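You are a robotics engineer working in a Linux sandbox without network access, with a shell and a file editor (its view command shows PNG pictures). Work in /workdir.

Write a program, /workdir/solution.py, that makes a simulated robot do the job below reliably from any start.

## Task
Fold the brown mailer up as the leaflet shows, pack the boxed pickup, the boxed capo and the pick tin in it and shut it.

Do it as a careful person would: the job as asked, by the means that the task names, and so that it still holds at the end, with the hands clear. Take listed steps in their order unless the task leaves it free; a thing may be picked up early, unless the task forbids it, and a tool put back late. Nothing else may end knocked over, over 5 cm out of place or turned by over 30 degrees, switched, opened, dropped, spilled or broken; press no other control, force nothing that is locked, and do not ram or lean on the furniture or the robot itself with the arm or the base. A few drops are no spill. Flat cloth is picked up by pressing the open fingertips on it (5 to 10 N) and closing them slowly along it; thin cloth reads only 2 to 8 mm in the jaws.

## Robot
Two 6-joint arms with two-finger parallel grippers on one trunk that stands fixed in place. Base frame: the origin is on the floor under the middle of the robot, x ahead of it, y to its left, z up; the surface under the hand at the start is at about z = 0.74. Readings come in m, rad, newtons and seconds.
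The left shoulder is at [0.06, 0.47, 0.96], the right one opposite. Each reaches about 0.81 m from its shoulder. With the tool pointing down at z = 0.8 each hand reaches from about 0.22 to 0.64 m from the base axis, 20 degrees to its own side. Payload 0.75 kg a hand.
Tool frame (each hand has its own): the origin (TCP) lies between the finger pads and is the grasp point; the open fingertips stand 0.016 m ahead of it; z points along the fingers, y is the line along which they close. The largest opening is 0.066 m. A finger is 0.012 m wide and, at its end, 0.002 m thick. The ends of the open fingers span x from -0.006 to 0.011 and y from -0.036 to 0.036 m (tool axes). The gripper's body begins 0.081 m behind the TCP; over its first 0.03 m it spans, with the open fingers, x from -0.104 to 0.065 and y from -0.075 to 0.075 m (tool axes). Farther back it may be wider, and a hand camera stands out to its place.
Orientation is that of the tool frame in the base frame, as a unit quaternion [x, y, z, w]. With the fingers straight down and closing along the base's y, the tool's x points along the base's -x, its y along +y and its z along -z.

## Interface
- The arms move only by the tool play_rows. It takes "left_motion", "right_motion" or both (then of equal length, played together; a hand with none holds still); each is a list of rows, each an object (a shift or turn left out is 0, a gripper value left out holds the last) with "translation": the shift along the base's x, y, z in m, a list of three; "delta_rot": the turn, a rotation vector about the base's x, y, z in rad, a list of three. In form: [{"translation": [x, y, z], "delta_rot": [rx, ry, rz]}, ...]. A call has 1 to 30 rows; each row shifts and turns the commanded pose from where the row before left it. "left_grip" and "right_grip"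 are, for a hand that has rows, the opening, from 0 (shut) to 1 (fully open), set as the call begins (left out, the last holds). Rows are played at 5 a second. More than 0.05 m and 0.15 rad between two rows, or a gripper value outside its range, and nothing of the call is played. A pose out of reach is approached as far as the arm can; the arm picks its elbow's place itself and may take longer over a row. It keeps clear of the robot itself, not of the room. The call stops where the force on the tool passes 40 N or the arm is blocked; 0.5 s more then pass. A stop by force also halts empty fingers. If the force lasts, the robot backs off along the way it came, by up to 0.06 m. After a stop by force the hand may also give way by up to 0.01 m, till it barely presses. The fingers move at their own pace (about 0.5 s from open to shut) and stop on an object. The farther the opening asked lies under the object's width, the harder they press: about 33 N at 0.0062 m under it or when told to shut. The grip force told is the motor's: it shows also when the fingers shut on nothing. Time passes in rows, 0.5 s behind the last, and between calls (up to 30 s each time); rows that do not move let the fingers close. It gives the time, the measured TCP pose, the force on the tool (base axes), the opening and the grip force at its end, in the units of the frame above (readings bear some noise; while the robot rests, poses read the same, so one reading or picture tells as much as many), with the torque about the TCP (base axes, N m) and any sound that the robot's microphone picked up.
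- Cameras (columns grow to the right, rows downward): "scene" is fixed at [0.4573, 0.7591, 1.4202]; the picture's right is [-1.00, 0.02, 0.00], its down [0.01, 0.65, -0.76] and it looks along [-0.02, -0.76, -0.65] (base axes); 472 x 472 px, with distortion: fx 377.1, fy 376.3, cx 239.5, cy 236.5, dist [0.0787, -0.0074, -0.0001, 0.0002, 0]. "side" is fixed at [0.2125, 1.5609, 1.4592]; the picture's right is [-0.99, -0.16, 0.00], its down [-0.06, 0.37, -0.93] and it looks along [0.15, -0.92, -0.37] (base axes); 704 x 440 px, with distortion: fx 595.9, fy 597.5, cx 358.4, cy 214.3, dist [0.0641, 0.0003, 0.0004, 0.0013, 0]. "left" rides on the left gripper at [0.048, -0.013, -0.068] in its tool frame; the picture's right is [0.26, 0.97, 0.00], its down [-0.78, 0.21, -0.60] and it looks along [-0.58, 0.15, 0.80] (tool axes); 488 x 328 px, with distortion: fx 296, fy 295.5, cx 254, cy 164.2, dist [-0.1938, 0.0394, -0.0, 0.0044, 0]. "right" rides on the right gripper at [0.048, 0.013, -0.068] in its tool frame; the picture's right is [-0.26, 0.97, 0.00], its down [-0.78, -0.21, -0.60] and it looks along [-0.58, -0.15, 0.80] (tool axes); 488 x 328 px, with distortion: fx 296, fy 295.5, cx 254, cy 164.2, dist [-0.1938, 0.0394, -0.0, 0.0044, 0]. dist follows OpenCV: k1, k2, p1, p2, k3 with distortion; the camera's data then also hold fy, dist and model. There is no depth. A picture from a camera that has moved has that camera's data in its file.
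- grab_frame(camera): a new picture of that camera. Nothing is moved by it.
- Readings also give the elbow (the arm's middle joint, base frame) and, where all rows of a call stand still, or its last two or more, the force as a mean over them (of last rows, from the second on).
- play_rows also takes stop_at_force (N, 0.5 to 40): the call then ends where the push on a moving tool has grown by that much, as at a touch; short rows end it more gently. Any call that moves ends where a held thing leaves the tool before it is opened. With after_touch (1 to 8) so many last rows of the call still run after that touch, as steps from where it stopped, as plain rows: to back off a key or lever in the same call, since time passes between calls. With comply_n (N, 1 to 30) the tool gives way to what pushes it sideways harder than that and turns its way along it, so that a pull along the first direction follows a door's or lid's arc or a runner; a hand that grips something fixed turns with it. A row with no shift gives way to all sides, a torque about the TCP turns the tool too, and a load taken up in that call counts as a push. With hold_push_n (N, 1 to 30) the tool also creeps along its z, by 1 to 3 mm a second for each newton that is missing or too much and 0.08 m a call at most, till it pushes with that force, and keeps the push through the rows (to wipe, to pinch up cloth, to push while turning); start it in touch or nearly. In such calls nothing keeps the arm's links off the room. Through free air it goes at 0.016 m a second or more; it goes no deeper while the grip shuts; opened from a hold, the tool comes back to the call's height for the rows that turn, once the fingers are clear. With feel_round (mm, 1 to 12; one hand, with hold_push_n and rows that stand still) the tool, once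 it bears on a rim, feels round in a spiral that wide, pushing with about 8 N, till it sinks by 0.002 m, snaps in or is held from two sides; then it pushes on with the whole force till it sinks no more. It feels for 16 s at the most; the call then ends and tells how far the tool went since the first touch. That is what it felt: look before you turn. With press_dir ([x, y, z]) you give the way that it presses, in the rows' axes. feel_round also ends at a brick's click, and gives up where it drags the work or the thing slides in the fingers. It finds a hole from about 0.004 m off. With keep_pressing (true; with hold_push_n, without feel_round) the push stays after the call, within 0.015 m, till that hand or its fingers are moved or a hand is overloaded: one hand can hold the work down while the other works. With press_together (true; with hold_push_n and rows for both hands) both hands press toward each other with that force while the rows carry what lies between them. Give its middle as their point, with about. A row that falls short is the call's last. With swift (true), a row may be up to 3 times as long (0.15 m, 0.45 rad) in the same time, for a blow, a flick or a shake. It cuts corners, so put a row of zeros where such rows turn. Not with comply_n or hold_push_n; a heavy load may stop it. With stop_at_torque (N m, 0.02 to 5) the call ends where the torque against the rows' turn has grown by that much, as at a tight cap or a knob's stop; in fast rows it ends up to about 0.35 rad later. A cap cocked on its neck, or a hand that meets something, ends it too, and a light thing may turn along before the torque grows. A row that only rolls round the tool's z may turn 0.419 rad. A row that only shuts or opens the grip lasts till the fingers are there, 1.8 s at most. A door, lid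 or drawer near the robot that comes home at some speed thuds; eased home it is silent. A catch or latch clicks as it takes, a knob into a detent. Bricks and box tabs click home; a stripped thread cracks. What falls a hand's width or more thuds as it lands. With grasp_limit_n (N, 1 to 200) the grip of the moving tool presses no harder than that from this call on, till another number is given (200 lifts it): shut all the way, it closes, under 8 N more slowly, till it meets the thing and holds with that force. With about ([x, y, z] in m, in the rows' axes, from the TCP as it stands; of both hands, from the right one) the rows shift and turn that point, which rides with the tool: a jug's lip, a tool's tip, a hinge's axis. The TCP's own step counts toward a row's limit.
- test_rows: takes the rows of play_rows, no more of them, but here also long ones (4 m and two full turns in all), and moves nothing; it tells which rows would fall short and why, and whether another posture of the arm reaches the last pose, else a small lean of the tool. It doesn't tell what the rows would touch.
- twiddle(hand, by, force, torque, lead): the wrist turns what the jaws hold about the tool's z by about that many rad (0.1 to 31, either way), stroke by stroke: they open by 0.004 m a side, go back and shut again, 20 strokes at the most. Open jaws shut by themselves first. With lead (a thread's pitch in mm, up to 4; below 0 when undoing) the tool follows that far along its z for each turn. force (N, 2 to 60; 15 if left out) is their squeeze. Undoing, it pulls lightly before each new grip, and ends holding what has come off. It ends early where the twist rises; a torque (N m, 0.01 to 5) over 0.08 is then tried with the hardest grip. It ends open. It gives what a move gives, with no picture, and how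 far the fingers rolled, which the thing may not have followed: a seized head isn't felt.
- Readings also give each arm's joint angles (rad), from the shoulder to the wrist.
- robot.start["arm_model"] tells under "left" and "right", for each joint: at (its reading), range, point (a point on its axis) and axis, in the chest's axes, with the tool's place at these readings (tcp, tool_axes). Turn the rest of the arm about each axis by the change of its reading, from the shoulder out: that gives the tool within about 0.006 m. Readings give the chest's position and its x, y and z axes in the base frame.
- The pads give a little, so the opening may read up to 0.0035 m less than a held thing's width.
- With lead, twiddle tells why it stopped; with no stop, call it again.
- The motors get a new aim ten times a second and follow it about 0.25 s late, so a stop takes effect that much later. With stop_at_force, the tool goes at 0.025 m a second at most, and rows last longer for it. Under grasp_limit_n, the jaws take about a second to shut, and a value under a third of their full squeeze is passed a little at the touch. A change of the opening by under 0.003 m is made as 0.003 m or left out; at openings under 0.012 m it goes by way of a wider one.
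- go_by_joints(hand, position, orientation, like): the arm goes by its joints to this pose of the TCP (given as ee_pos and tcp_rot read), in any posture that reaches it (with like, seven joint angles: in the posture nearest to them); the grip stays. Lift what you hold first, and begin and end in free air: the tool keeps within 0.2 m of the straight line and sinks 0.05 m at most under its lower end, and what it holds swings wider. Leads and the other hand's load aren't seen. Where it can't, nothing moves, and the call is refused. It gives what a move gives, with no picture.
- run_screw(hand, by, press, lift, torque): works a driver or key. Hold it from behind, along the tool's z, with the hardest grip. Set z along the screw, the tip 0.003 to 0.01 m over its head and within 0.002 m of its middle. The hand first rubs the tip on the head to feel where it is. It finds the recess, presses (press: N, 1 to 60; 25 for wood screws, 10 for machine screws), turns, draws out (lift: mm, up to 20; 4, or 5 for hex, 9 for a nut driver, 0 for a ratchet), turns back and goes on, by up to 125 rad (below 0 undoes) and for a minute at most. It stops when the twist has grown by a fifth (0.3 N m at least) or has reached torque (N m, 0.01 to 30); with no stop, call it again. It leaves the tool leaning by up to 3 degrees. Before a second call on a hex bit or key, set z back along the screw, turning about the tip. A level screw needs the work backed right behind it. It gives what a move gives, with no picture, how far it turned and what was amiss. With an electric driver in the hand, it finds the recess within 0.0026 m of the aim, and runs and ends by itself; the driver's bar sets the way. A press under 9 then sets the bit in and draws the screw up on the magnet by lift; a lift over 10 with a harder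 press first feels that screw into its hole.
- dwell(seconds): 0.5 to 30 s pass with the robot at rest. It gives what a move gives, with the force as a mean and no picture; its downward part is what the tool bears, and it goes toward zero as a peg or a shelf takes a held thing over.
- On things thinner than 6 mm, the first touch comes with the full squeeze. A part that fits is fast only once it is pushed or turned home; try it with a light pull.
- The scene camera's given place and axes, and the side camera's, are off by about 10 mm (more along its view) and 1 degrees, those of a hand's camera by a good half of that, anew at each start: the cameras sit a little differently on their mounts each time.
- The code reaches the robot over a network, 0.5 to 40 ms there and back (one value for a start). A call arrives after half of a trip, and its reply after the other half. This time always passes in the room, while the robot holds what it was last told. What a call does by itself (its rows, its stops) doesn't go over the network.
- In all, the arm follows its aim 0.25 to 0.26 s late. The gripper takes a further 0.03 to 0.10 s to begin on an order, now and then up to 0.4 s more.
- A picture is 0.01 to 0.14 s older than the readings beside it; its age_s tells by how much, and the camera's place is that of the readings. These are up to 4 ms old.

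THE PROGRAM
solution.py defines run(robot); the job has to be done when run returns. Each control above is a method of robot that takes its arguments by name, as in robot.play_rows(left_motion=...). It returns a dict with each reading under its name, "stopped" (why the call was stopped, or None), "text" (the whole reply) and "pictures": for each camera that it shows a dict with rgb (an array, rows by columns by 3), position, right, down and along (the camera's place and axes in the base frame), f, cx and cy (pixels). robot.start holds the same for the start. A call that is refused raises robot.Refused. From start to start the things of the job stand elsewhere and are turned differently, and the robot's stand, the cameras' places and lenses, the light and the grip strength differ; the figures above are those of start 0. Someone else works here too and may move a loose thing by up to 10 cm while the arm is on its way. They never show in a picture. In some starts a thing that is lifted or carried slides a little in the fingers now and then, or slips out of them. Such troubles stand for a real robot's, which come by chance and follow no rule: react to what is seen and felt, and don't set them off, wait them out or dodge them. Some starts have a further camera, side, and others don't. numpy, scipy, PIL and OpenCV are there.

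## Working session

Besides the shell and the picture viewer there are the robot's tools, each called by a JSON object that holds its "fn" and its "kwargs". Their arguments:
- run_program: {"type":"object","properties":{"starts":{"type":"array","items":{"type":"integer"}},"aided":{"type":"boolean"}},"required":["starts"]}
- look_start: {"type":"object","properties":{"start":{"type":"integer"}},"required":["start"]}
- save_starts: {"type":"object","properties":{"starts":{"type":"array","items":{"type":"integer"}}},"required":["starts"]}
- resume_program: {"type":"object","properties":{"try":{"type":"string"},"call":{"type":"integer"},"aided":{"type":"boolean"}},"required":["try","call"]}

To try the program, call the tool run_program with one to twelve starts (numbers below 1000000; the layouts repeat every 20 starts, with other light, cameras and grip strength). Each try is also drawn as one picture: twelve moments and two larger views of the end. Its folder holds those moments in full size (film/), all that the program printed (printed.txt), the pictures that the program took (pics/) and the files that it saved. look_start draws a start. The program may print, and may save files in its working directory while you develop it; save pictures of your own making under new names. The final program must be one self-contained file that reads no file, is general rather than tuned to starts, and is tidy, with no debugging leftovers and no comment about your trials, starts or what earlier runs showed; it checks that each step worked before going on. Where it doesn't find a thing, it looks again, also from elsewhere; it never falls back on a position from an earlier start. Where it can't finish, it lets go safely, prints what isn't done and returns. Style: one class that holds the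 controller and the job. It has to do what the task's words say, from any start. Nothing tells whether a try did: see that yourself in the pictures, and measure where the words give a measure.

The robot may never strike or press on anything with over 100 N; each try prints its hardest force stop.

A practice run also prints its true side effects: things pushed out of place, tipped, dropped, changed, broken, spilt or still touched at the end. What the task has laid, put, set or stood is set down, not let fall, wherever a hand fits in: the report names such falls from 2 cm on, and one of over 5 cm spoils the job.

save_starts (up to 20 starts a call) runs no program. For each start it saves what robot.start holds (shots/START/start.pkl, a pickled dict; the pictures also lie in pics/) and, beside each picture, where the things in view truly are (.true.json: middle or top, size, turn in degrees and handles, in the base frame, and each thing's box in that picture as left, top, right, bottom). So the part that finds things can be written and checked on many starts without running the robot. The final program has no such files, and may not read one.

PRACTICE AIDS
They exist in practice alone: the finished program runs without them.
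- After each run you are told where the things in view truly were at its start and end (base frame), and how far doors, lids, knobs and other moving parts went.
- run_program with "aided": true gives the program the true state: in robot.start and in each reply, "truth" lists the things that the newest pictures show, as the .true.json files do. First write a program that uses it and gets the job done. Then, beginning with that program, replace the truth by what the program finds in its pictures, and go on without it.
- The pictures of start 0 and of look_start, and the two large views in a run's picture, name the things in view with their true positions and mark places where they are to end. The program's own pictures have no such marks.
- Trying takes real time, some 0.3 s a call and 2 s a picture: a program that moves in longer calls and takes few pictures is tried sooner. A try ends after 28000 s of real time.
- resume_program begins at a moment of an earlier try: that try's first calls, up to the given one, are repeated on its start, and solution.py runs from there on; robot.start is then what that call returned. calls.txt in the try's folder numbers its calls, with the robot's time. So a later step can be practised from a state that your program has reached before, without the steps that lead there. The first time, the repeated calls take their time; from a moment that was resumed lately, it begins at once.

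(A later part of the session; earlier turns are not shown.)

{"fn": "run_program", "kwargs": {"starts": [133,104,107,202,209,211], "aided": true}}

```text
start 133: the program ran to its end; ended at 1546 s after 1035 calls; force stops 2, the hardest at 40 N; side effects: order box is still touched; order box front is still touched; picture: runs/067_start133/film.png
truly, at the start (base frame, m): brown mailer middle [0.318, 0.037, 0.741], turned -68.0 degrees; boxed pickup middle [0.357, -0.29, 0.76], turned -87.0 degrees; brown mailer inside top [0.321, 0.038, 0.743], turned -68.0 degrees; boxed capo middle [0.511, -0.283, 0.758], turned -87.0 degrees; pick tin middle [0.434, -0.286, 0.757], turned -87.0 degrees; brown mailer front wall middle [0.229, 0.001, 0.741], turned to 0.0 degrees (shut 90.0, open 0.0); brown mailer right front ear middle [0.277, -0.117, 0.741], turned to -0.0 degrees (shut 90.0, open 0.0); brown mailer right outer wall middle [0.369, -0.091, 0.741], turned to 0.0 degrees (shut 90.0, open 0.0); brown mailer back wall middle [0.407, 0.073, 0.741], turned to -0.0 degrees (shut 90.0, open 0.0); red goods board middle [0.432, -0.286, 0.744], turned -87.0 degrees; brown mailer right wall top middle [0.383, -0.126, 0.741], turned to 0.0 degrees (shut 90.0, open 0.0); brown mailer left front ear middle [0.182, 0.12, 0.741], turned to -0.0 degrees (shut 90.0, open 0.0); brown mailer right back ear middle [0.453, -0.046, 0.741], turned to 0.0 degrees (shut 90.0, open 0.0); brown mailer left outer wall middle [0.266, 0.165, 0.741], turned to 0.0 degrees (shut 90.0, open 0.0); brown mailer right inner wall middle [0.397, -0.161, 0.741], turned to 0.0 degrees (shut 90.0, open 0.0); brown mailer left back ear middle [0.358, 0.191, 0.741], turned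 to 0.0 degrees (shut 90.0, open 0.0)
truly, at the end (base frame, m): brown mailer middle [0.381, 0.172, 0.742], turned 10.0 degrees; boxed pickup middle [0.357, -0.29, 0.76], turned -87.0 degrees; brown mailer inside top [0.381, 0.176, 0.744], turned 10.0 degrees; boxed capo middle [0.511, -0.283, 0.758], turned -87.0 degrees; pick tin middle [0.434, -0.286, 0.757], turned -87.0 degrees; brown mailer front wall middle [0.396, 0.087, 0.767], turned to 43.3 degrees (shut 90.0, open 0.0); brown mailer left back ear middle [0.271, 0.227, 0.783], turned to 90.7 degrees (shut 90.0, open 0.0); brown mailer left outer wall middle [0.245, 0.149, 0.742], turned to 0.2 degrees (shut 90.0, open 0.0); brown mailer right front ear middle [0.521, 0.11, 0.766], turned to 0.8 degrees (shut 90.0, open 0.0); brown mailer back wall middle [0.366, 0.261, 0.761], turned to 35.7 degrees (shut 90.0, open 0.0); brown mailer left inner wall middle [0.215, 0.144, 0.783], turned to 4.7 degrees (shut 90.0, open 0.0); brown mailer left wall top middle [0.212, 0.143, 0.746], turned to 90.9 degrees (shut 90.0, open 0.0); brown mailer left front ear middle [0.27, 0.067, 0.766], turned to 0.1 degrees (shut 90.0, open 0.0); brown mailer right outer wall middle [0.517, 0.195, 0.742], turned to 0.2 degrees (shut 90.0, open 0.0); brown mailer right inner wall middle [0.545, 0.201, 0.783], turned to 9.9 degrees (shut 90.0, open 0.0); brown mailer right wall top middle [0.551, 0.201, 0.746], turned to 90.5 degrees (shut 90.0, open 0.0)
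truly, parts that move: brown mailer front wall turns from 90 (shut) to 0 (open) degrees: 0 at the start, -0.4 to 47 on the way, 43.3 at the end; brown mailer right front ear turns from 90 (shut) to 0 (open) degrees: -0 at the start, -0 to 0.9 on the way, 0.8 at the end; brown mailer right outer wall turns from 90 (shut) to 0 (open) degrees: 0 at the start, 0 to 11.8 on the way, 0.2 at the end; brown mailer back wall turns from 90 (shut) to 0 (open) degrees: -0 at the start, -0 to 78.6 on the way, 35.7 at the end; brown mailer right wall top turns from 90 (shut) to 0 (open) degrees: 0 at the start, -0.2 to 155.1 on the way, 90.5 at the end; brown mailer left front ear turns from 90 (shut) to 0 (open) degrees: -0 at the start, -0 to 0.1 on the way, 0.1 at the end; brown mailer right back ear turns from 90 (shut) to 0 (open) degrees: 0 at the start, 0 to 153.8 on the way, 91.8 at the end; brown mailer left outer wall turns from 90 (shut) to 0 (open) degrees: 0 at the start, 0 to 12.1 on the way, 0.2 at the end
TROUBLE 483 the edge did not come up ['left_hook', 'fold_up', 'fold_flat', 'catch_edge']
TROUBLE 722 the edge did not come up ['right_hook', 'fold_up', 'fold_flat', 'catch_edge']
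TROUBLE 788 the back panel stands at 7 degrees ['back_wall', 'expect']
TROUBLE 847 the back panel stands at 32 degrees ['back_wall', 'expect']
TROUBLE 930 the front panel stands at 7 degrees ['front_wall', 'expect']
TROUBLE 980 the arm was stopped: stopped in row 5 (right hand): the force on the tool passed its limit at 40 N (the readings are from after the stop); the commanded pose is now the measured one ['front_wall', 'push_over', 'move', 'move_hands']
TROUBLE 1032 the arm was stopped: stopped in row 5 (right hand): the force on the tool passed its limit at 40 N (the readings are from after the stop); the commanded pose is now the measured one ['front_wall', 'push_over', 'move', 'move_hands']
last done: creasing the back wall cpu 44

start 104: the program ran to its end; ended at 1349 s after 879 calls; force stops 0; side effects: order box is still touched; picture: runs/067_start104/film.png
truly, at the start (base frame, m): brown mailer middle [0.401, 0.32, 0.741], turned -100.0 degrees; boxed pickup middle [0.428, -0.061, 0.76], turned 154.0 degrees; brown mailer inside top [0.405, 0.32, 0.743], turned -100.0 degrees; boxed capo middle [0.361, -0.2, 0.758], turned 154.0 degrees; pick tin middle [0.395, -0.13, 0.757], turned 154.0 degrees; brown mailer left outer wall middle [0.426, 0.456, 0.741], turned to 0.0 degrees (shut 90.0, open 0.0); red goods board middle [0.396, -0.129, 0.744], turned 154.0 degrees; brown mailer back wall middle [0.496, 0.303, 0.741], turned to -0.0 degrees (shut 90.0, open 0.0); brown mailer front wall middle [0.307, 0.337, 0.741], turned to 0.0 degrees (shut 90.0, open 0.0); brown mailer left back ear middle [0.517, 0.429, 0.741], turned to 0.0 degrees (shut 90.0, open 0.0); brown mailer left wall top middle [0.433, 0.493, 0.741],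 turned to 0.0 degrees (shut 90.0, open 0.0); brown mailer left front ear middle [0.331, 0.463, 0.741], turned to -0.0 degrees (shut 90.0, open 0.0); brown mailer right inner wall middle [0.363, 0.111, 0.741], turned to 0.0 degrees (shut 90.0, open 0.0); brown mailer left inner wall middle [0.439, 0.53, 0.741], turned to 0.0 degrees (shut 90.0, open 0.0); brown mailer right outer wall middle [0.377, 0.185, 0.741], turned to 0.0 degrees (shut 90.0, open 0.0); brown mailer lid middle [0.589, 0.286, 0.741], turned to -0.0 degrees (shut 90.0, open 0.0)
truly, at the end (base frame, m): brown mailer middle [0.375, 0.151, 0.741], turned -3.0 degrees; boxed pickup middle [0.475, -0.092, 0.76], turned 139.0 degrees; brown mailer inside top [0.375, 0.155, 0.743], turned -3.0 degrees; boxed capo middle [0.373, -0.208, 0.758], turned 139.0 degrees; pick tin middle [0.424, -0.15, 0.757], turned 139.0 degrees; brown mailer left back ear middle [0.279, 0.231, 0.783], turned to 90.0 degrees (shut 90.0, open 0.0); brown mailer left outer wall middle [0.237, 0.159, 0.742], turned to 0.5 degrees (shut 90.0, open 0.0); brown mailer back wall middle [0.379, 0.242, 0.76], turned to 33.1 degrees (shut 90.0, open 0.0); brown mailer left inner wall middle [0.202, 0.16, 0.777], turned to 87.3 degrees (shut 90.0, open 0.0); brown mailer left wall top middle [0.199, 0.161, 0.743], turned to 11.8 degrees (shut 90.0, open 0.0); brown mailer left front ear middle [0.242, 0.064, 0.742], turned to 0.3 degrees (shut 90.0, open 0.0); brown mailer front wall middle [0.369, 0.056, 0.742], turned to 0.0 degrees (shut 90.0, open 0.0); brown mailer left lid wing middle [0.266, 0.327, 0.812], turned to 0.0 degrees (shut 90.0, open 0.0); brown mailer lid middle [0.384, 0.321, 0.811], turned to -0.6 degrees (shut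 90.0, open 0.0); brown mailer right back ear middle [0.479, 0.22, 0.783], turned to 88.2 degrees (shut 90.0, open 0.0); brown mailer right outer wall middle [0.512, 0.144, 0.742], turned to 0.0 degrees (shut 90.0, open 0.0)
truly, parts that move: brown mailer left outer wall turns from 90 (shut) to 0 (open) degrees: 0 at the start, 0 to 10.5 on the way, 0.5 at the end; brown mailer back wall turns from 90 (shut) to 0 (open) degrees: -0 at the start, -0 to 73.4 on the way, 33.1 at the end; brown mailer front wall turns from 90 (shut) to 0 (open) degrees: 0 at the start, 0 to 8.8 on the way, 0 at the end; brown mailer left back ear turns from 90 (shut) to 0 (open) degrees: 0 at the start, 0 to 150.6 on the way, 90 at the end; brown mailer left wall top turns from 90 (shut) to 0 (open) degrees: 0 at the start, -0.3 to 25.1 on the way, 11.8 at the end; brown mailer left front ear turns from 90 (shut) to 0 (open) degrees: -0 at the start, -0 to 0.4 on the way, 0.3 at the end; brown mailer right inner wall turns from 90 (shut) to 0 (open) degrees: 0 at the start, -0.7 to 15 on the way, 3.7 at the end; brown mailer left inner wall turns from 90 (shut) to 0 (open) degrees: 0 at the start, -0.3 to 149.9 on the way, 87.3 at the end
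TROUBLE 635 the edge did not come up ['right_hook', 'fold_up', 'fold_flat', 'catch_edge']
TROUBLE 748 the front panel stands at -1 degrees ['front_wall', 'expect']
TROUBLE 811 the front panel stands at 0 degrees ['front_wall', 'expect']
TROUBLE 876 the front panel stands at 0 degrees ['front_wall', 'expect']
last done: creasing the back wall cpu 43

start 107: the program ran to its end; ended at 1171 s after 798 calls; force stops 1, the hardest at 40 N; side effects: none; picture: runs/067_start107/film.png
truly, at the start (base frame, m): brown mailer middle [0.291, 0.181, 0.741], turned -77.0 degrees; boxed pickup middle [0.328, -0.203, 0.76], turned -51.0 degrees; brown mailer inside top [0.295, 0.182, 0.743], turned -77.0 degrees; boxed capo middle [0.449, -0.107, 0.758], turned -51.0 degrees; pick tin middle [0.389, -0.155, 0.757], turned -51.0 degrees; brown mailer back wall middle [0.384, 0.203, 0.741], turned to -0.0 degrees (shut 90.0, open 0.0); brown mailer lid middle [0.476, 0.224, 0.741], turned to -0.0 degrees (shut 90.0, open 0.0); red goods board middle [0.387, -0.156, 0.744], turned -51.0 degrees; brown mailer left back ear middle [0.354, 0.326, 0.741], turned to 0.0 degrees (shut 90.0, open 0.0); brown mailer left lid wing middle [0.449, 0.339, 0.741], turned to 0.0 degrees (shut 90.0, open 0.0); brown mailer right inner wall middle [0.34, -0.027, 0.741], turned to 0.0 degrees (shut 90.0, open 0.0); brown mailer right back ear middle [0.412, 0.078, 0.741], turned to 0.0 degrees (shut 90.0, open 0.0); brown mailer left outer wall middle [0.259, 0.315, 0.741], turned to 0.0 degrees (shut 90.0, open 0.0); brown mailer right lid wing middle [0.504, 0.11, 0.741], turned to 0.0 degrees (shut 90.0, open 0.0); brown mailer right wall top middle [0.331, 0.009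, 0.741], turned to 0.0 degrees (shut 90.0, open 0.0); brown mailer tuck flap middle [0.564, 0.245, 0.741], turned to -0.0 degrees (shut 90.0, open 0.0)
truly, at the end (base frame, m): brown mailer middle [0.266, 0.169, 0.742], turned -85.0 degrees; boxed pickup middle [0.328, -0.203, 0.76], turned -51.0 degrees; brown mailer inside top [0.27, 0.169, 0.743], turned -85.0 degrees; boxed capo middle [0.449, -0.107, 0.758], turned -51.0 degrees; pick tin middle [0.389, -0.155, 0.757], turned -51.0 degrees; red goods board middle [0.387, -0.156, 0.744], turned -51.0 degrees; orange patch cord middle [0.569, -0.264, 0.752]; brown mailer left back ear middle [0.352, 0.274, 0.769], turned to 95.3 degrees (shut 90.0, open 0.0); brown mailer right back ear middle [0.369, 0.081, 0.769], turned to 97.5 degrees (shut 90.0, open 0.0); brown mailer front wall middle [0.171, 0.161, 0.742], turned to 0.1 degrees (shut 90.0, open 0.0); brown mailer right inner wall middle [0.281, 0.003, 0.782], turned to 8.0 degrees (shut 90.0, open 0.0); brown mailer back wall middle [0.362, 0.177, 0.742], turned to -0.0 degrees (shut 90.0, open 0.0); brown mailer left inner wall middle [0.251, 0.341, 0.776], turned to 87.9 degrees (shut 90.0, open 0.0); orange jack plug middle [0.552, -0.146, 0.756], turned -179.0 degrees; brown mailer left outer wall middle [0.254, 0.306, 0.742], turned to 0.0 degrees (shut 90.0, open 0.0); brown mailer right outer wall middle [0.278, 0.031, 0.742], turned to 0.1 degrees (shut 90.0, open 0.0)
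truly, parts that move: brown mailer back wall turns from 90 (shut) to 0 (open) degrees: -0 at the start, -2.8 to 4.3 on the way, -0 at the end; brown mailer lid turns from 90 (shut) to 0 (open) degrees: -0 at the start, -0.9 to 7.3 on the way, 0 at the end; brown mailer left back ear turns from 90 (shut) to 0 (open) degrees: 0 at the start, 0 to 159.9 on the way, 95.3 at the end; brown mailer left lid wing turns from 90 (shut) to 0 (open) degrees: 0 at the start, 0 to 0.1 on the way, 0 at the end; brown mailer right inner wall turns from 90 (shut) to 0 (open) degrees: 0 at the start, -0.6 to 19.3 on the way, 8 at the end; brown mailer right back ear turns from 90 (shut) to 0 (open) degrees: 0 at the start, 0 to 162.4 on the way, 97.5 at the end; brown mailer left outer wall turns from 90 (shut) to 0 (open) degrees: 0 at the start, 0 to 11.3 on the way, 0 at the end; brown mailer right lid wing turns from 90 (shut) to 0 (open) degrees: 0 at the start, 0 to 0.4 on the way, 0.4 at the end
TROUBLE 357 the edge did not come up ['left_back_ear', 'fold_up', 'fold_flat', 'catch_edge']
TROUBLE 390 the arm was stopped: stopped in row 4 (left hand): the force on the tool passed its limit at 40 N (the readings are from after the stop); the commanded pose is now the measured one ['left_back_ear', 'fold_up', 'fold_flat', 'move']
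TROUBLE 705 the back panel stands at 3 degrees ['back_wall', 'expect']
TROUBLE 760 the back panel stands at 1 degrees ['back_wall', 'expect']
TROUBLE 795 the back panel stands at 1 degrees ['back_wall', 'expect']
last done: creasing the right side wall cpu 39

start 202: the program ran to its end; ended at 591 s after 417 calls; force stops 0; side effects: none; picture: runs/067_start202/film.png
truly, at the start (base frame, m): brown mailer middle [0.291, 0.113, 0.741], turned -57.0 degrees; boxed pickup middle [0.605, -0.084, 0.76], turned 132.0 degrees; brown mailer inside top [0.294, 0.115, 0.743], turned -57.0 degrees; boxed capo middle [0.491, -0.187, 0.758], turned 132.0 degrees; pick tin middle [0.548, -0.135, 0.757], turned 132.0 degrees; brown mailer back wall middle [0.371, 0.165, 0.741], turned to -0.0 degrees (shut 90.0, open 0.0); brown mailer right front ear middle [0.28, -0.046, 0.741], turned to -0.0 degrees (shut 90.0, open 0.0); brown mailer right back ear middle [0.439, 0.057, 0.741], turned to 0.0 degrees (shut 90.0, open 0.0); brown mailer right inner wall middle [0.406, -0.066, 0.741], turned to 0.0 degrees (shut 90.0, open 0.0); brown mailer right outer wall middle [0.366, -0.003, 0.741], turned to 0.0 degrees (shut 90.0, open 0.0); brown mailer left back ear middle [0.301, 0.271, 0.741], turned to 0.0 degrees (shut 90.0, open 0.0); brown mailer front wall middle [0.21, 0.061, 0.741], turned to 0.0 degrees (shut 90.0, open 0.0); brown mailer lid middle [0.451, 0.216, 0.741], turned to -0.0 degrees (shut 90.0, open 0.0); brown mailer right wall top middle [0.386, -0.035, 0.741], turned to 0.0 degrees (shut 90.0, open 0.0); brown mailer left outer wall middle [0.216, 0.228, 0.741], turned to 0.0 degrees (shut 90.0, open 0.0); brown mailer right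 lid wing middle [0.515, 0.117, 0.741], turned to 0.0 degrees (shut 90.0, open 0.0)
truly, at the end (base frame, m): brown mailer middle [0.298, 0.184, 0.742], turned -62.0 degrees; boxed pickup middle [0.605, -0.084, 0.76], turned 132.0 degrees; brown mailer inside top [0.301, 0.186, 0.743], turned -62.0 degrees; boxed capo middle [0.491, -0.187, 0.758], turned 132.0 degrees; pick tin middle [0.548, -0.135, 0.757], turned 132.0 degrees; brown mailer right outer wall middle [0.362, 0.062, 0.742], turned to 0.0 degrees (shut 90.0, open 0.0); brown mailer right wall top middle [0.38, 0.028, 0.742], turned to 0.0 degrees (shut 90.0, open 0.0); brown mailer right back ear middle [0.441, 0.115, 0.742], turned to 0.0 degrees (shut 90.0, open 0.0); brown mailer right front ear middle [0.274, 0.027, 0.742], turned to 0.0 degrees (shut 90.0, open 0.0); brown mailer back wall middle [0.383, 0.229, 0.741], turned to -0.0 degrees (shut 90.0, open 0.0); brown mailer right inner wall middle [0.398, -0.005, 0.742], turned to -0.0 degrees (shut 90.0, open 0.0); brown mailer front wall middle [0.213, 0.139, 0.742], turned to 0.0 degrees (shut 90.0, open 0.0); brown mailer right lid wing middle [0.522, 0.169, 0.742], turned to 0.0 degrees (shut 90.0, open 0.0); brown mailer lid middle [0.466, 0.273, 0.742], turned to 0.0 degrees (shut 90.0, open 0.0); brown mailer left outer wall middle [0.233, 0.306, 0.742], turned to 0.0 degrees (shut 90.0, open 0.0); brown mailer left back ear middle [0.322, 0.341, 0.742], turned to 0.0 degrees (shut 90.0, open 0.0)
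truly, parts that move: brown mailer back wall turns from 90 (shut) to 0 (open) degrees: -0 at the start, -0 to -0 on the way, -0 at the end; brown mailer right front ear turns from 90 (shut) to 0 (open) degrees: -0 at the start, -0 to -0 on the way, 0 at the end; brown mailer right back ear turns from 90 (shut) to 0 (open) degrees: 0 at the start, 0 to 0 on the way, 0 at the end; brown mailer right inner wall turns from 90 (shut) to 0 (open) degrees: 0 at the start, 0 to 0 on the way, -0 at the end; brown mailer right outer wall turns from 90 (shut) to 0 (open) degrees: 0 at the start, 0 to 0 on the way, 0 at the end; brown mailer left back ear turns from 90 (shut) to 0 (open) degrees: 0 at the start, 0 to 0 on the way, 0 at the end; brown mailer front wall turns from 90 (shut) to 0 (open) degrees: 0 at the start, 0 to 0 on the way, 0 at the end; brown mailer lid turns from 90 (shut) to 0 (open) degrees: -0 at the start, -0 to -0 on the way, 0 at the end
TROUBLE 131 the blank does not slide ['survey', 'lay_out']
TROUBLE 272 the blank does not slide ['survey', 'lay_out']
TROUBLE 414 the blank does not slide ['survey', 'lay_out']
last done:  cpu 26

start 209: the program ran to its end; ended at 1290 s after 812 calls; force stops 0; side effects: order box is still touched; picture: runs/067_start209/film.png
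truly, at the start (base frame, m): brown mailer middle [0.283, 0.055, 0.741], turned -123.0 degrees; boxed pickup middle [0.256, -0.338, 0.76], turned -35.0 degrees; brown mailer inside top [0.286, 0.053, 0.743], turned -123.0 degrees; boxed capo middle [0.344, -0.212, 0.758], turned -35.0 degrees; pick tin middle [0.3, -0.275, 0.757], turned -35.0 degrees; brown mailer back wall middle [0.364, 0.003, 0.741], turned to -0.0 degrees (shut 90.0, open 0.0); red goods board middle [0.299, -0.277, 0.744], turned -35.0 degrees; brown mailer lid middle [0.443, -0.048, 0.741], turned to -0.0 degrees (shut 90.0, open 0.0); brown mailer left back ear middle [0.432, 0.111, 0.741], turned to 0.0 degrees (shut 90.0, open 0.0); brown mailer right back ear middle [0.293, -0.103, 0.741], turned to 0.0 degrees (shut 90.0, open 0.0); brown mailer left outer wall middle [0.358, 0.171, 0.741], turned to 0.0 degrees (shut 90.0, open 0.0); brown mailer left lid wing middle [0.507, 0.05, 0.741], turned to 0.0 degrees (shut 90.0, open 0.0); brown mailer right lid wing middle [0.379, -0.148, 0.741], turned to 0.0 degrees (shut 90.0, open 0.0); brown mailer right outer wall middle [0.208, -0.061, 0.741], turned to 0.0 degrees (shut 90.0, open 0.0); brown mailer front wall middle [0.203, 0.107, 0.741], turned to 0.0 degrees (shut 90.0, open 0.0); brown mailer left wall top middle [0.379, 0.203, 0.741], turned to 0.0 degrees (shut 90.0, open 0.0)
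truly, at the end (base frame, m): brown mailer middle [0.371, 0.16, 0.741], turned 1.0 degrees; boxed pickup middle [0.256, -0.338, 0.76], turned -35.0 degrees; brown mailer inside top [0.371, 0.164, 0.743], turned 1.0 degrees; boxed capo middle [0.344, -0.212, 0.758], turned -35.0 degrees; pick tin middle [0.3, -0.275, 0.757], turned -35.0 degrees; brown mailer left back ear middle [0.269, 0.23, 0.783], turned to 88.5 degrees (shut 90.0, open 0.0); brown mailer left outer wall middle [0.233, 0.157, 0.742], turned to 0.6 degrees (shut 90.0, open 0.0); brown mailer back wall middle [0.369, 0.25, 0.761], turned to 35.2 degrees (shut 90.0, open 0.0); brown mailer left inner wall middle [0.203, 0.156, 0.783], turned to 6.2 degrees (shut 90.0, open 0.0); brown mailer left wall top middle [0.199, 0.156, 0.746], turned to 90.3 degrees (shut 90.0, open 0.0); brown mailer left front ear middle [0.246, 0.063, 0.745], turned to 0.4 degrees (shut 90.0, open 0.0); brown mailer front wall middle [0.373, 0.065, 0.745], turned to 5.4 degrees (shut 90.0, open 0.0); brown mailer left lid wing middle [0.249, 0.325, 0.815], turned to 0.0 degrees (shut 90.0, open 0.0); brown mailer lid middle [0.367, 0.328, 0.815], turned to -1.0 degrees (shut 90.0, open 0.0); brown mailer right back ear middle [0.468, 0.235, 0.783], turned to 91.6 degrees (shut 90.0, open 0.0); brown mailer right outer wall middle [0.509, 0.164, 0.742], turned to 0.3 degrees (shut 90.0, open 0.0)
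truly, parts that move: brown mailer back wall turns from 90 (shut) to 0 (open) degrees: -0 at the start, -0 to 78.2 on the way, 35.2 at the end; brown mailer lid turns from 90 (shut) to 0 (open) degrees: -0 at the start, -1.5 to -0 on the way, -1 at the end; brown mailer left back ear turns from 90 (shut) to 0 (open) degrees: 0 at the start, 0 to 149 on the way, 88.5 at the end; brown mailer right back ear turns from 90 (shut) to 0 (open) degrees: 0 at the start, 0 to 153.5 on the way, 91.6 at the end; brown mailer left outer wall turns from 90 (shut) to 0 (open) degrees: 0 at the start, 0 to 9.8 on the way, 0.6 at the end; brown mailer left lid wing turns from 90 (shut) to 0 (open) degrees: 0 at the start, 0 to 0 on the way, 0 at the end; brown mailer right lid wing turns from 90 (shut) to 0 (open) degrees: 0 at the start, 0 to 0.1 on the way, 0 at the end; brown mailer right outer wall turns from 90 (shut) to 0 (open) degrees: 0 at the start, 0 to 9.8 on the way, 0.3 at the end
TROUBLE 538 the edge did not come up ['right_hook', 'fold_up', 'fold_flat', 'catch_edge']
TROUBLE 604 the back panel stands at 31 degrees ['back_wall', 'expect']
TROUBLE 689 the front panel stands at -1 degrees ['front_wall', 'expect']
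TROUBLE 749 the front panel stands at 2 degrees ['front_wall', 'expect']
TROUBLE 809 the front panel stands at 3 degrees ['front_wall', 'expect']
last done: creasing the back wall cpu 40

start 211: the program ran to its end; ended at 1295 s after 811 calls; force stops 1, the hardest at 40 N; side effects: order box is still touched; order box front is still touched; picture: runs/067_start211/film.png
truly, at the start (base frame, m): brown mailer middle [0.321, 0.233, 0.741], turned -106.0 degrees; boxed pickup middle [0.342, -0.241, 0.76], turned -25.0 degrees; brown mailer inside top [0.325, 0.232, 0.743], turned -106.0 degrees; boxed capo middle [0.406, -0.101, 0.758], turned -25.0 degrees; pick tin middle [0.374, -0.171, 0.757], turned -25.0 degrees; brown mailer back wall middle [0.413, 0.206, 0.741], turned to -0.0 degrees (shut 90.0, open 0.0); brown mailer right back ear middle [0.375, 0.084, 0.741], turned to 0.0 degrees (shut 90.0, open 0.0); brown mailer right outer wall middle [0.282, 0.101, 0.741], turned to 0.0 degrees (shut 90.0, open 0.0); brown mailer lid middle [0.504, 0.179, 0.741], turned to -0.0 degrees (shut 90.0, open 0.0); brown mailer front wall middle [0.229, 0.261, 0.741], turned to 0.0 degrees (shut 90.0, open 0.0); brown mailer left back ear middle [0.448, 0.329, 0.741], turned to 0.0 degrees (shut 90.0, open 0.0); brown mailer left outer wall middle [0.36, 0.366, 0.741], turned to 0.0 degrees (shut 90.0, open 0.0); brown mailer right wall top middle [0.271, 0.065, 0.741], turned to 0.0 degrees (shut 90.0, open 0.0); brown mailer right lid wing middle [0.471, 0.066, 0.741], turned to 0.0 degrees (shut 90.0, open 0.0); brown mailer right inner wall middle [0.26, 0.029, 0.741], turned to 0.0 degrees (shut 90.0, open 0.0); red goods board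 middle [0.373, -0.173, 0.744], turned -25.0 degrees
truly, at the end (base frame, m): brown mailer middle [0.387, 0.177, 0.744], turned 11.0 degrees; boxed pickup middle [0.342, -0.241, 0.76], turned -25.0 degrees; brown mailer inside top [0.386, 0.181, 0.745], turned 11.0 degrees; boxed capo middle [0.406, -0.101, 0.758], turned -25.0 degrees; pick tin middle [0.374, -0.171, 0.757], turned -25.0 degrees; brown mailer front wall middle [0.403, 0.09, 0.768], turned to 37.4 degrees (shut 90.0, open 0.0); brown mailer left back ear middle [0.274, 0.233, 0.782], turned to 89.3 degrees (shut 90.0, open 0.0); brown mailer left outer wall middle [0.251, 0.151, 0.744], turned to 0.5 degrees (shut 90.0, open 0.0); brown mailer right front ear middle [0.528, 0.115, 0.767], turned to 0.3 degrees (shut 90.0, open 0.0); brown mailer back wall middle [0.37, 0.267, 0.759], turned to 31.9 degrees (shut 90.0, open 0.0); brown mailer left inner wall middle [0.221, 0.147, 0.785], turned to 14.9 degrees (shut 90.0, open 0.0); brown mailer left wall top middle [0.217, 0.145, 0.748], turned to 82.0 degrees (shut 90.0, open 0.0); brown mailer left front ear middle [0.278, 0.068, 0.767], turned to 0.4 degrees (shut 90.0, open 0.0); brown mailer right outer wall middle [0.522, 0.202, 0.744], turned to 0.2 degrees (shut 90.0, open 0.0); brown mailer right inner wall middle [0.55, 0.209, 0.784], turned to 7.8 degrees (shut 90.0, open 0.0); brown mailer left lid wing middle [0.239, 0.326, 0.805], turned to 0.0 degrees (shut 90.0, open 0.0)
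truly, parts that move: brown mailer back wall turns from 90 (shut) to 0 (open) degrees: -0 at the start, -0 to 72.4 on the way, 31.9 at the end; brown mailer right back ear turns from 90 (shut) to 0 (open) degrees: 0 at the start, 0 to 156.7 on the way, 93.4 at the end; brown mailer right outer wall turns from 90 (shut) to 0 (open) degrees: 0 at the start, 0 to 13.8 on the way, 0.2 at the end; brown mailer lid turns from 90 (shut) to 0 (open) degrees: -0 at the start, -0.7 to -0 on the way, -0.7 at the end; brown mailer front wall turns from 90 (shut) to 0 (open) degrees: 0 at the start, 0 to 46.1 on the way, 37.4 at the end; brown mailer left back ear turns from 90 (shut) to 0 (open) degrees: 0 at the start, 0 to 149.7 on the way, 89.3 at the end; brown mailer left outer wall turns from 90 (shut) to 0 (open) degrees: 0 at the start, 0 to 10.7 on the way, 0.5 at the end; brown mailer right wall top turns from 90 (shut) to 0 (open) degrees: 0 at the start, -0.5 to 156 on the way, 91.2 at the end
TROUBLE 566 the edge did not come up ['right_hook', 'fold_up', 'fold_flat', 'catch_edge']
TROUBLE 677 the front panel stands at -0 degrees ['front_wall', 'expect']
TROUBLE 758 the front panel stands at 1 degrees ['front_wall', 'expect']
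TROUBLE 808 the arm was stopped: stopped in row 5 (right hand): the force on the tool passed its limit at 40 N (the readings are from after the stop); the commanded pose is now the measured one ['front_wall', 'push_over', 'move', 'move_hands']
last done: creasing the back wall cpu 45
```

```bash
cd /workdir; head -30 tmp/top.log | cut -c1-90; tail -7 tmp/top.log | cut -c1-90; ls runs | tail -7
```

```text
16:50:23
%Cpu(s):  2.5 us,  0.0 sy,  0.0 ni, 97.5 id,  0.0 wa,  0.0 hi,  0.0 si,  0.0 st 
MiB Mem :   3984.7 total,   3570.2 free,    337.1 used,    302.5 buff/cache     
    1 root      10 -10   66008  14092  10196 S   0.0   0.3   2:00.13 process_a+
    2 root      20   0       0      0      0 S   0.0   0.0   0:00.01 kthreadd
    3 root      20   0       0      0      0 S   0.0   0.0   0:00.00 pool_work+
    4 root       0 -20       0      0      0 I   0.0   0.0   0:00.00 kworker/R+
16:51:23
%Cpu(s): 40.5 us, 11.9 sy,  0.0 ni, 47.6 id,  0.0 wa,  0.0 hi,  0.0 si,  0.0 st 
MiB Mem :   3984.7 total,   3340.4 free,    554.5 used,    314.6 buff/cache     
11588 agent     20   0  432552 114420  57164 R 100.0   2.8   0:01.30 python3.13
    1 root      10 -10   71148  18020  10196 S   0.0   0.4   2:00.31 process_a+
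    2 root      20   0       0      0      0 S   0.0   0.0   0:00.01 kthreadd
    3 root      20   0       0      0      0 S   0.0   0.0   0:00.00 pool_work+
16:52:24
%Cpu(s):  2.4 us,  2.4 sy,  0.0 ni, 95.1 id,  0.0 wa,  0.0 hi,  0.0 si,  0.0 st 
MiB Mem :   3984.7 total,   3133.7 free,    749.8 used,    326.0 buff/cache     
    1 root      10 -10   73692  20236  10196 S   5.0   0.5   2:00.67 process_a+
11625 agent     20   0  441988 123928  57568 S   5.0   3.0   0:04.04 python3.13
    2 root      20   0       0      0      0 S   0.0   0.0   0:00.01 kthreadd
    3 root      20   0       0      0      0 S   0.0   0.0   0:00.00 pool_work+
16:53:24
%Cpu(s): 48.7 us,  0.0 sy,  0.0 ni, 51.3 id,  0.0 wa,  0.0 hi,  0.0 si,  0.0 st 
MiB Mem :   3984.7 total,   3104.4 free,    767.3 used,    337.9 buff/cache     
11588 agent     20   0  441892 124156  57748 S  99.2   3.0   0:06.81 python3.13
10633 root      20   0       0      0      0 I   5.0   0.0   0:04.57 kdamond.0
    1 root      10 -10   73552  20092  10196 S   0.0   0.5   2:00.98 process_a+
    2 root      20   0       0      0      0 S   0.0   0.0   0:00.01 kthreadd
16:54:24
%Cpu(s):  0.0 us,  0.0 sy,  0.0 ni,100.0 id,  0.0 wa,  0.0 hi,  0.0 si,  0.0 st 
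18:01:39
%Cpu(s):  0.0 us,  0.0 sy,  0.0 ni,100.0 id,  0.0 wa,  0.0 hi,  0.0 si,  0.0 st 
MiB Mem :   3984.7 total,   3781.4 free,    289.9 used,     74.9 buff/cache     
  444 root      20   0   25532  20052   5644 S   5.0   0.5   4:21.79 python3.13
    1 root      10 -10   66004  14028  10196 S   0.0   0.3   2:16.15 process_a+
    2 root      20   0       0      0      0 S   0.0   0.0   0:00.01 kthreadd
    3 root      20   0       0      0      0 S   0.0   0.0   0:00.00 pool_work+
066_start133
067_start104
067_start107
067_start133
067_start202
067_start209
067_start211
```

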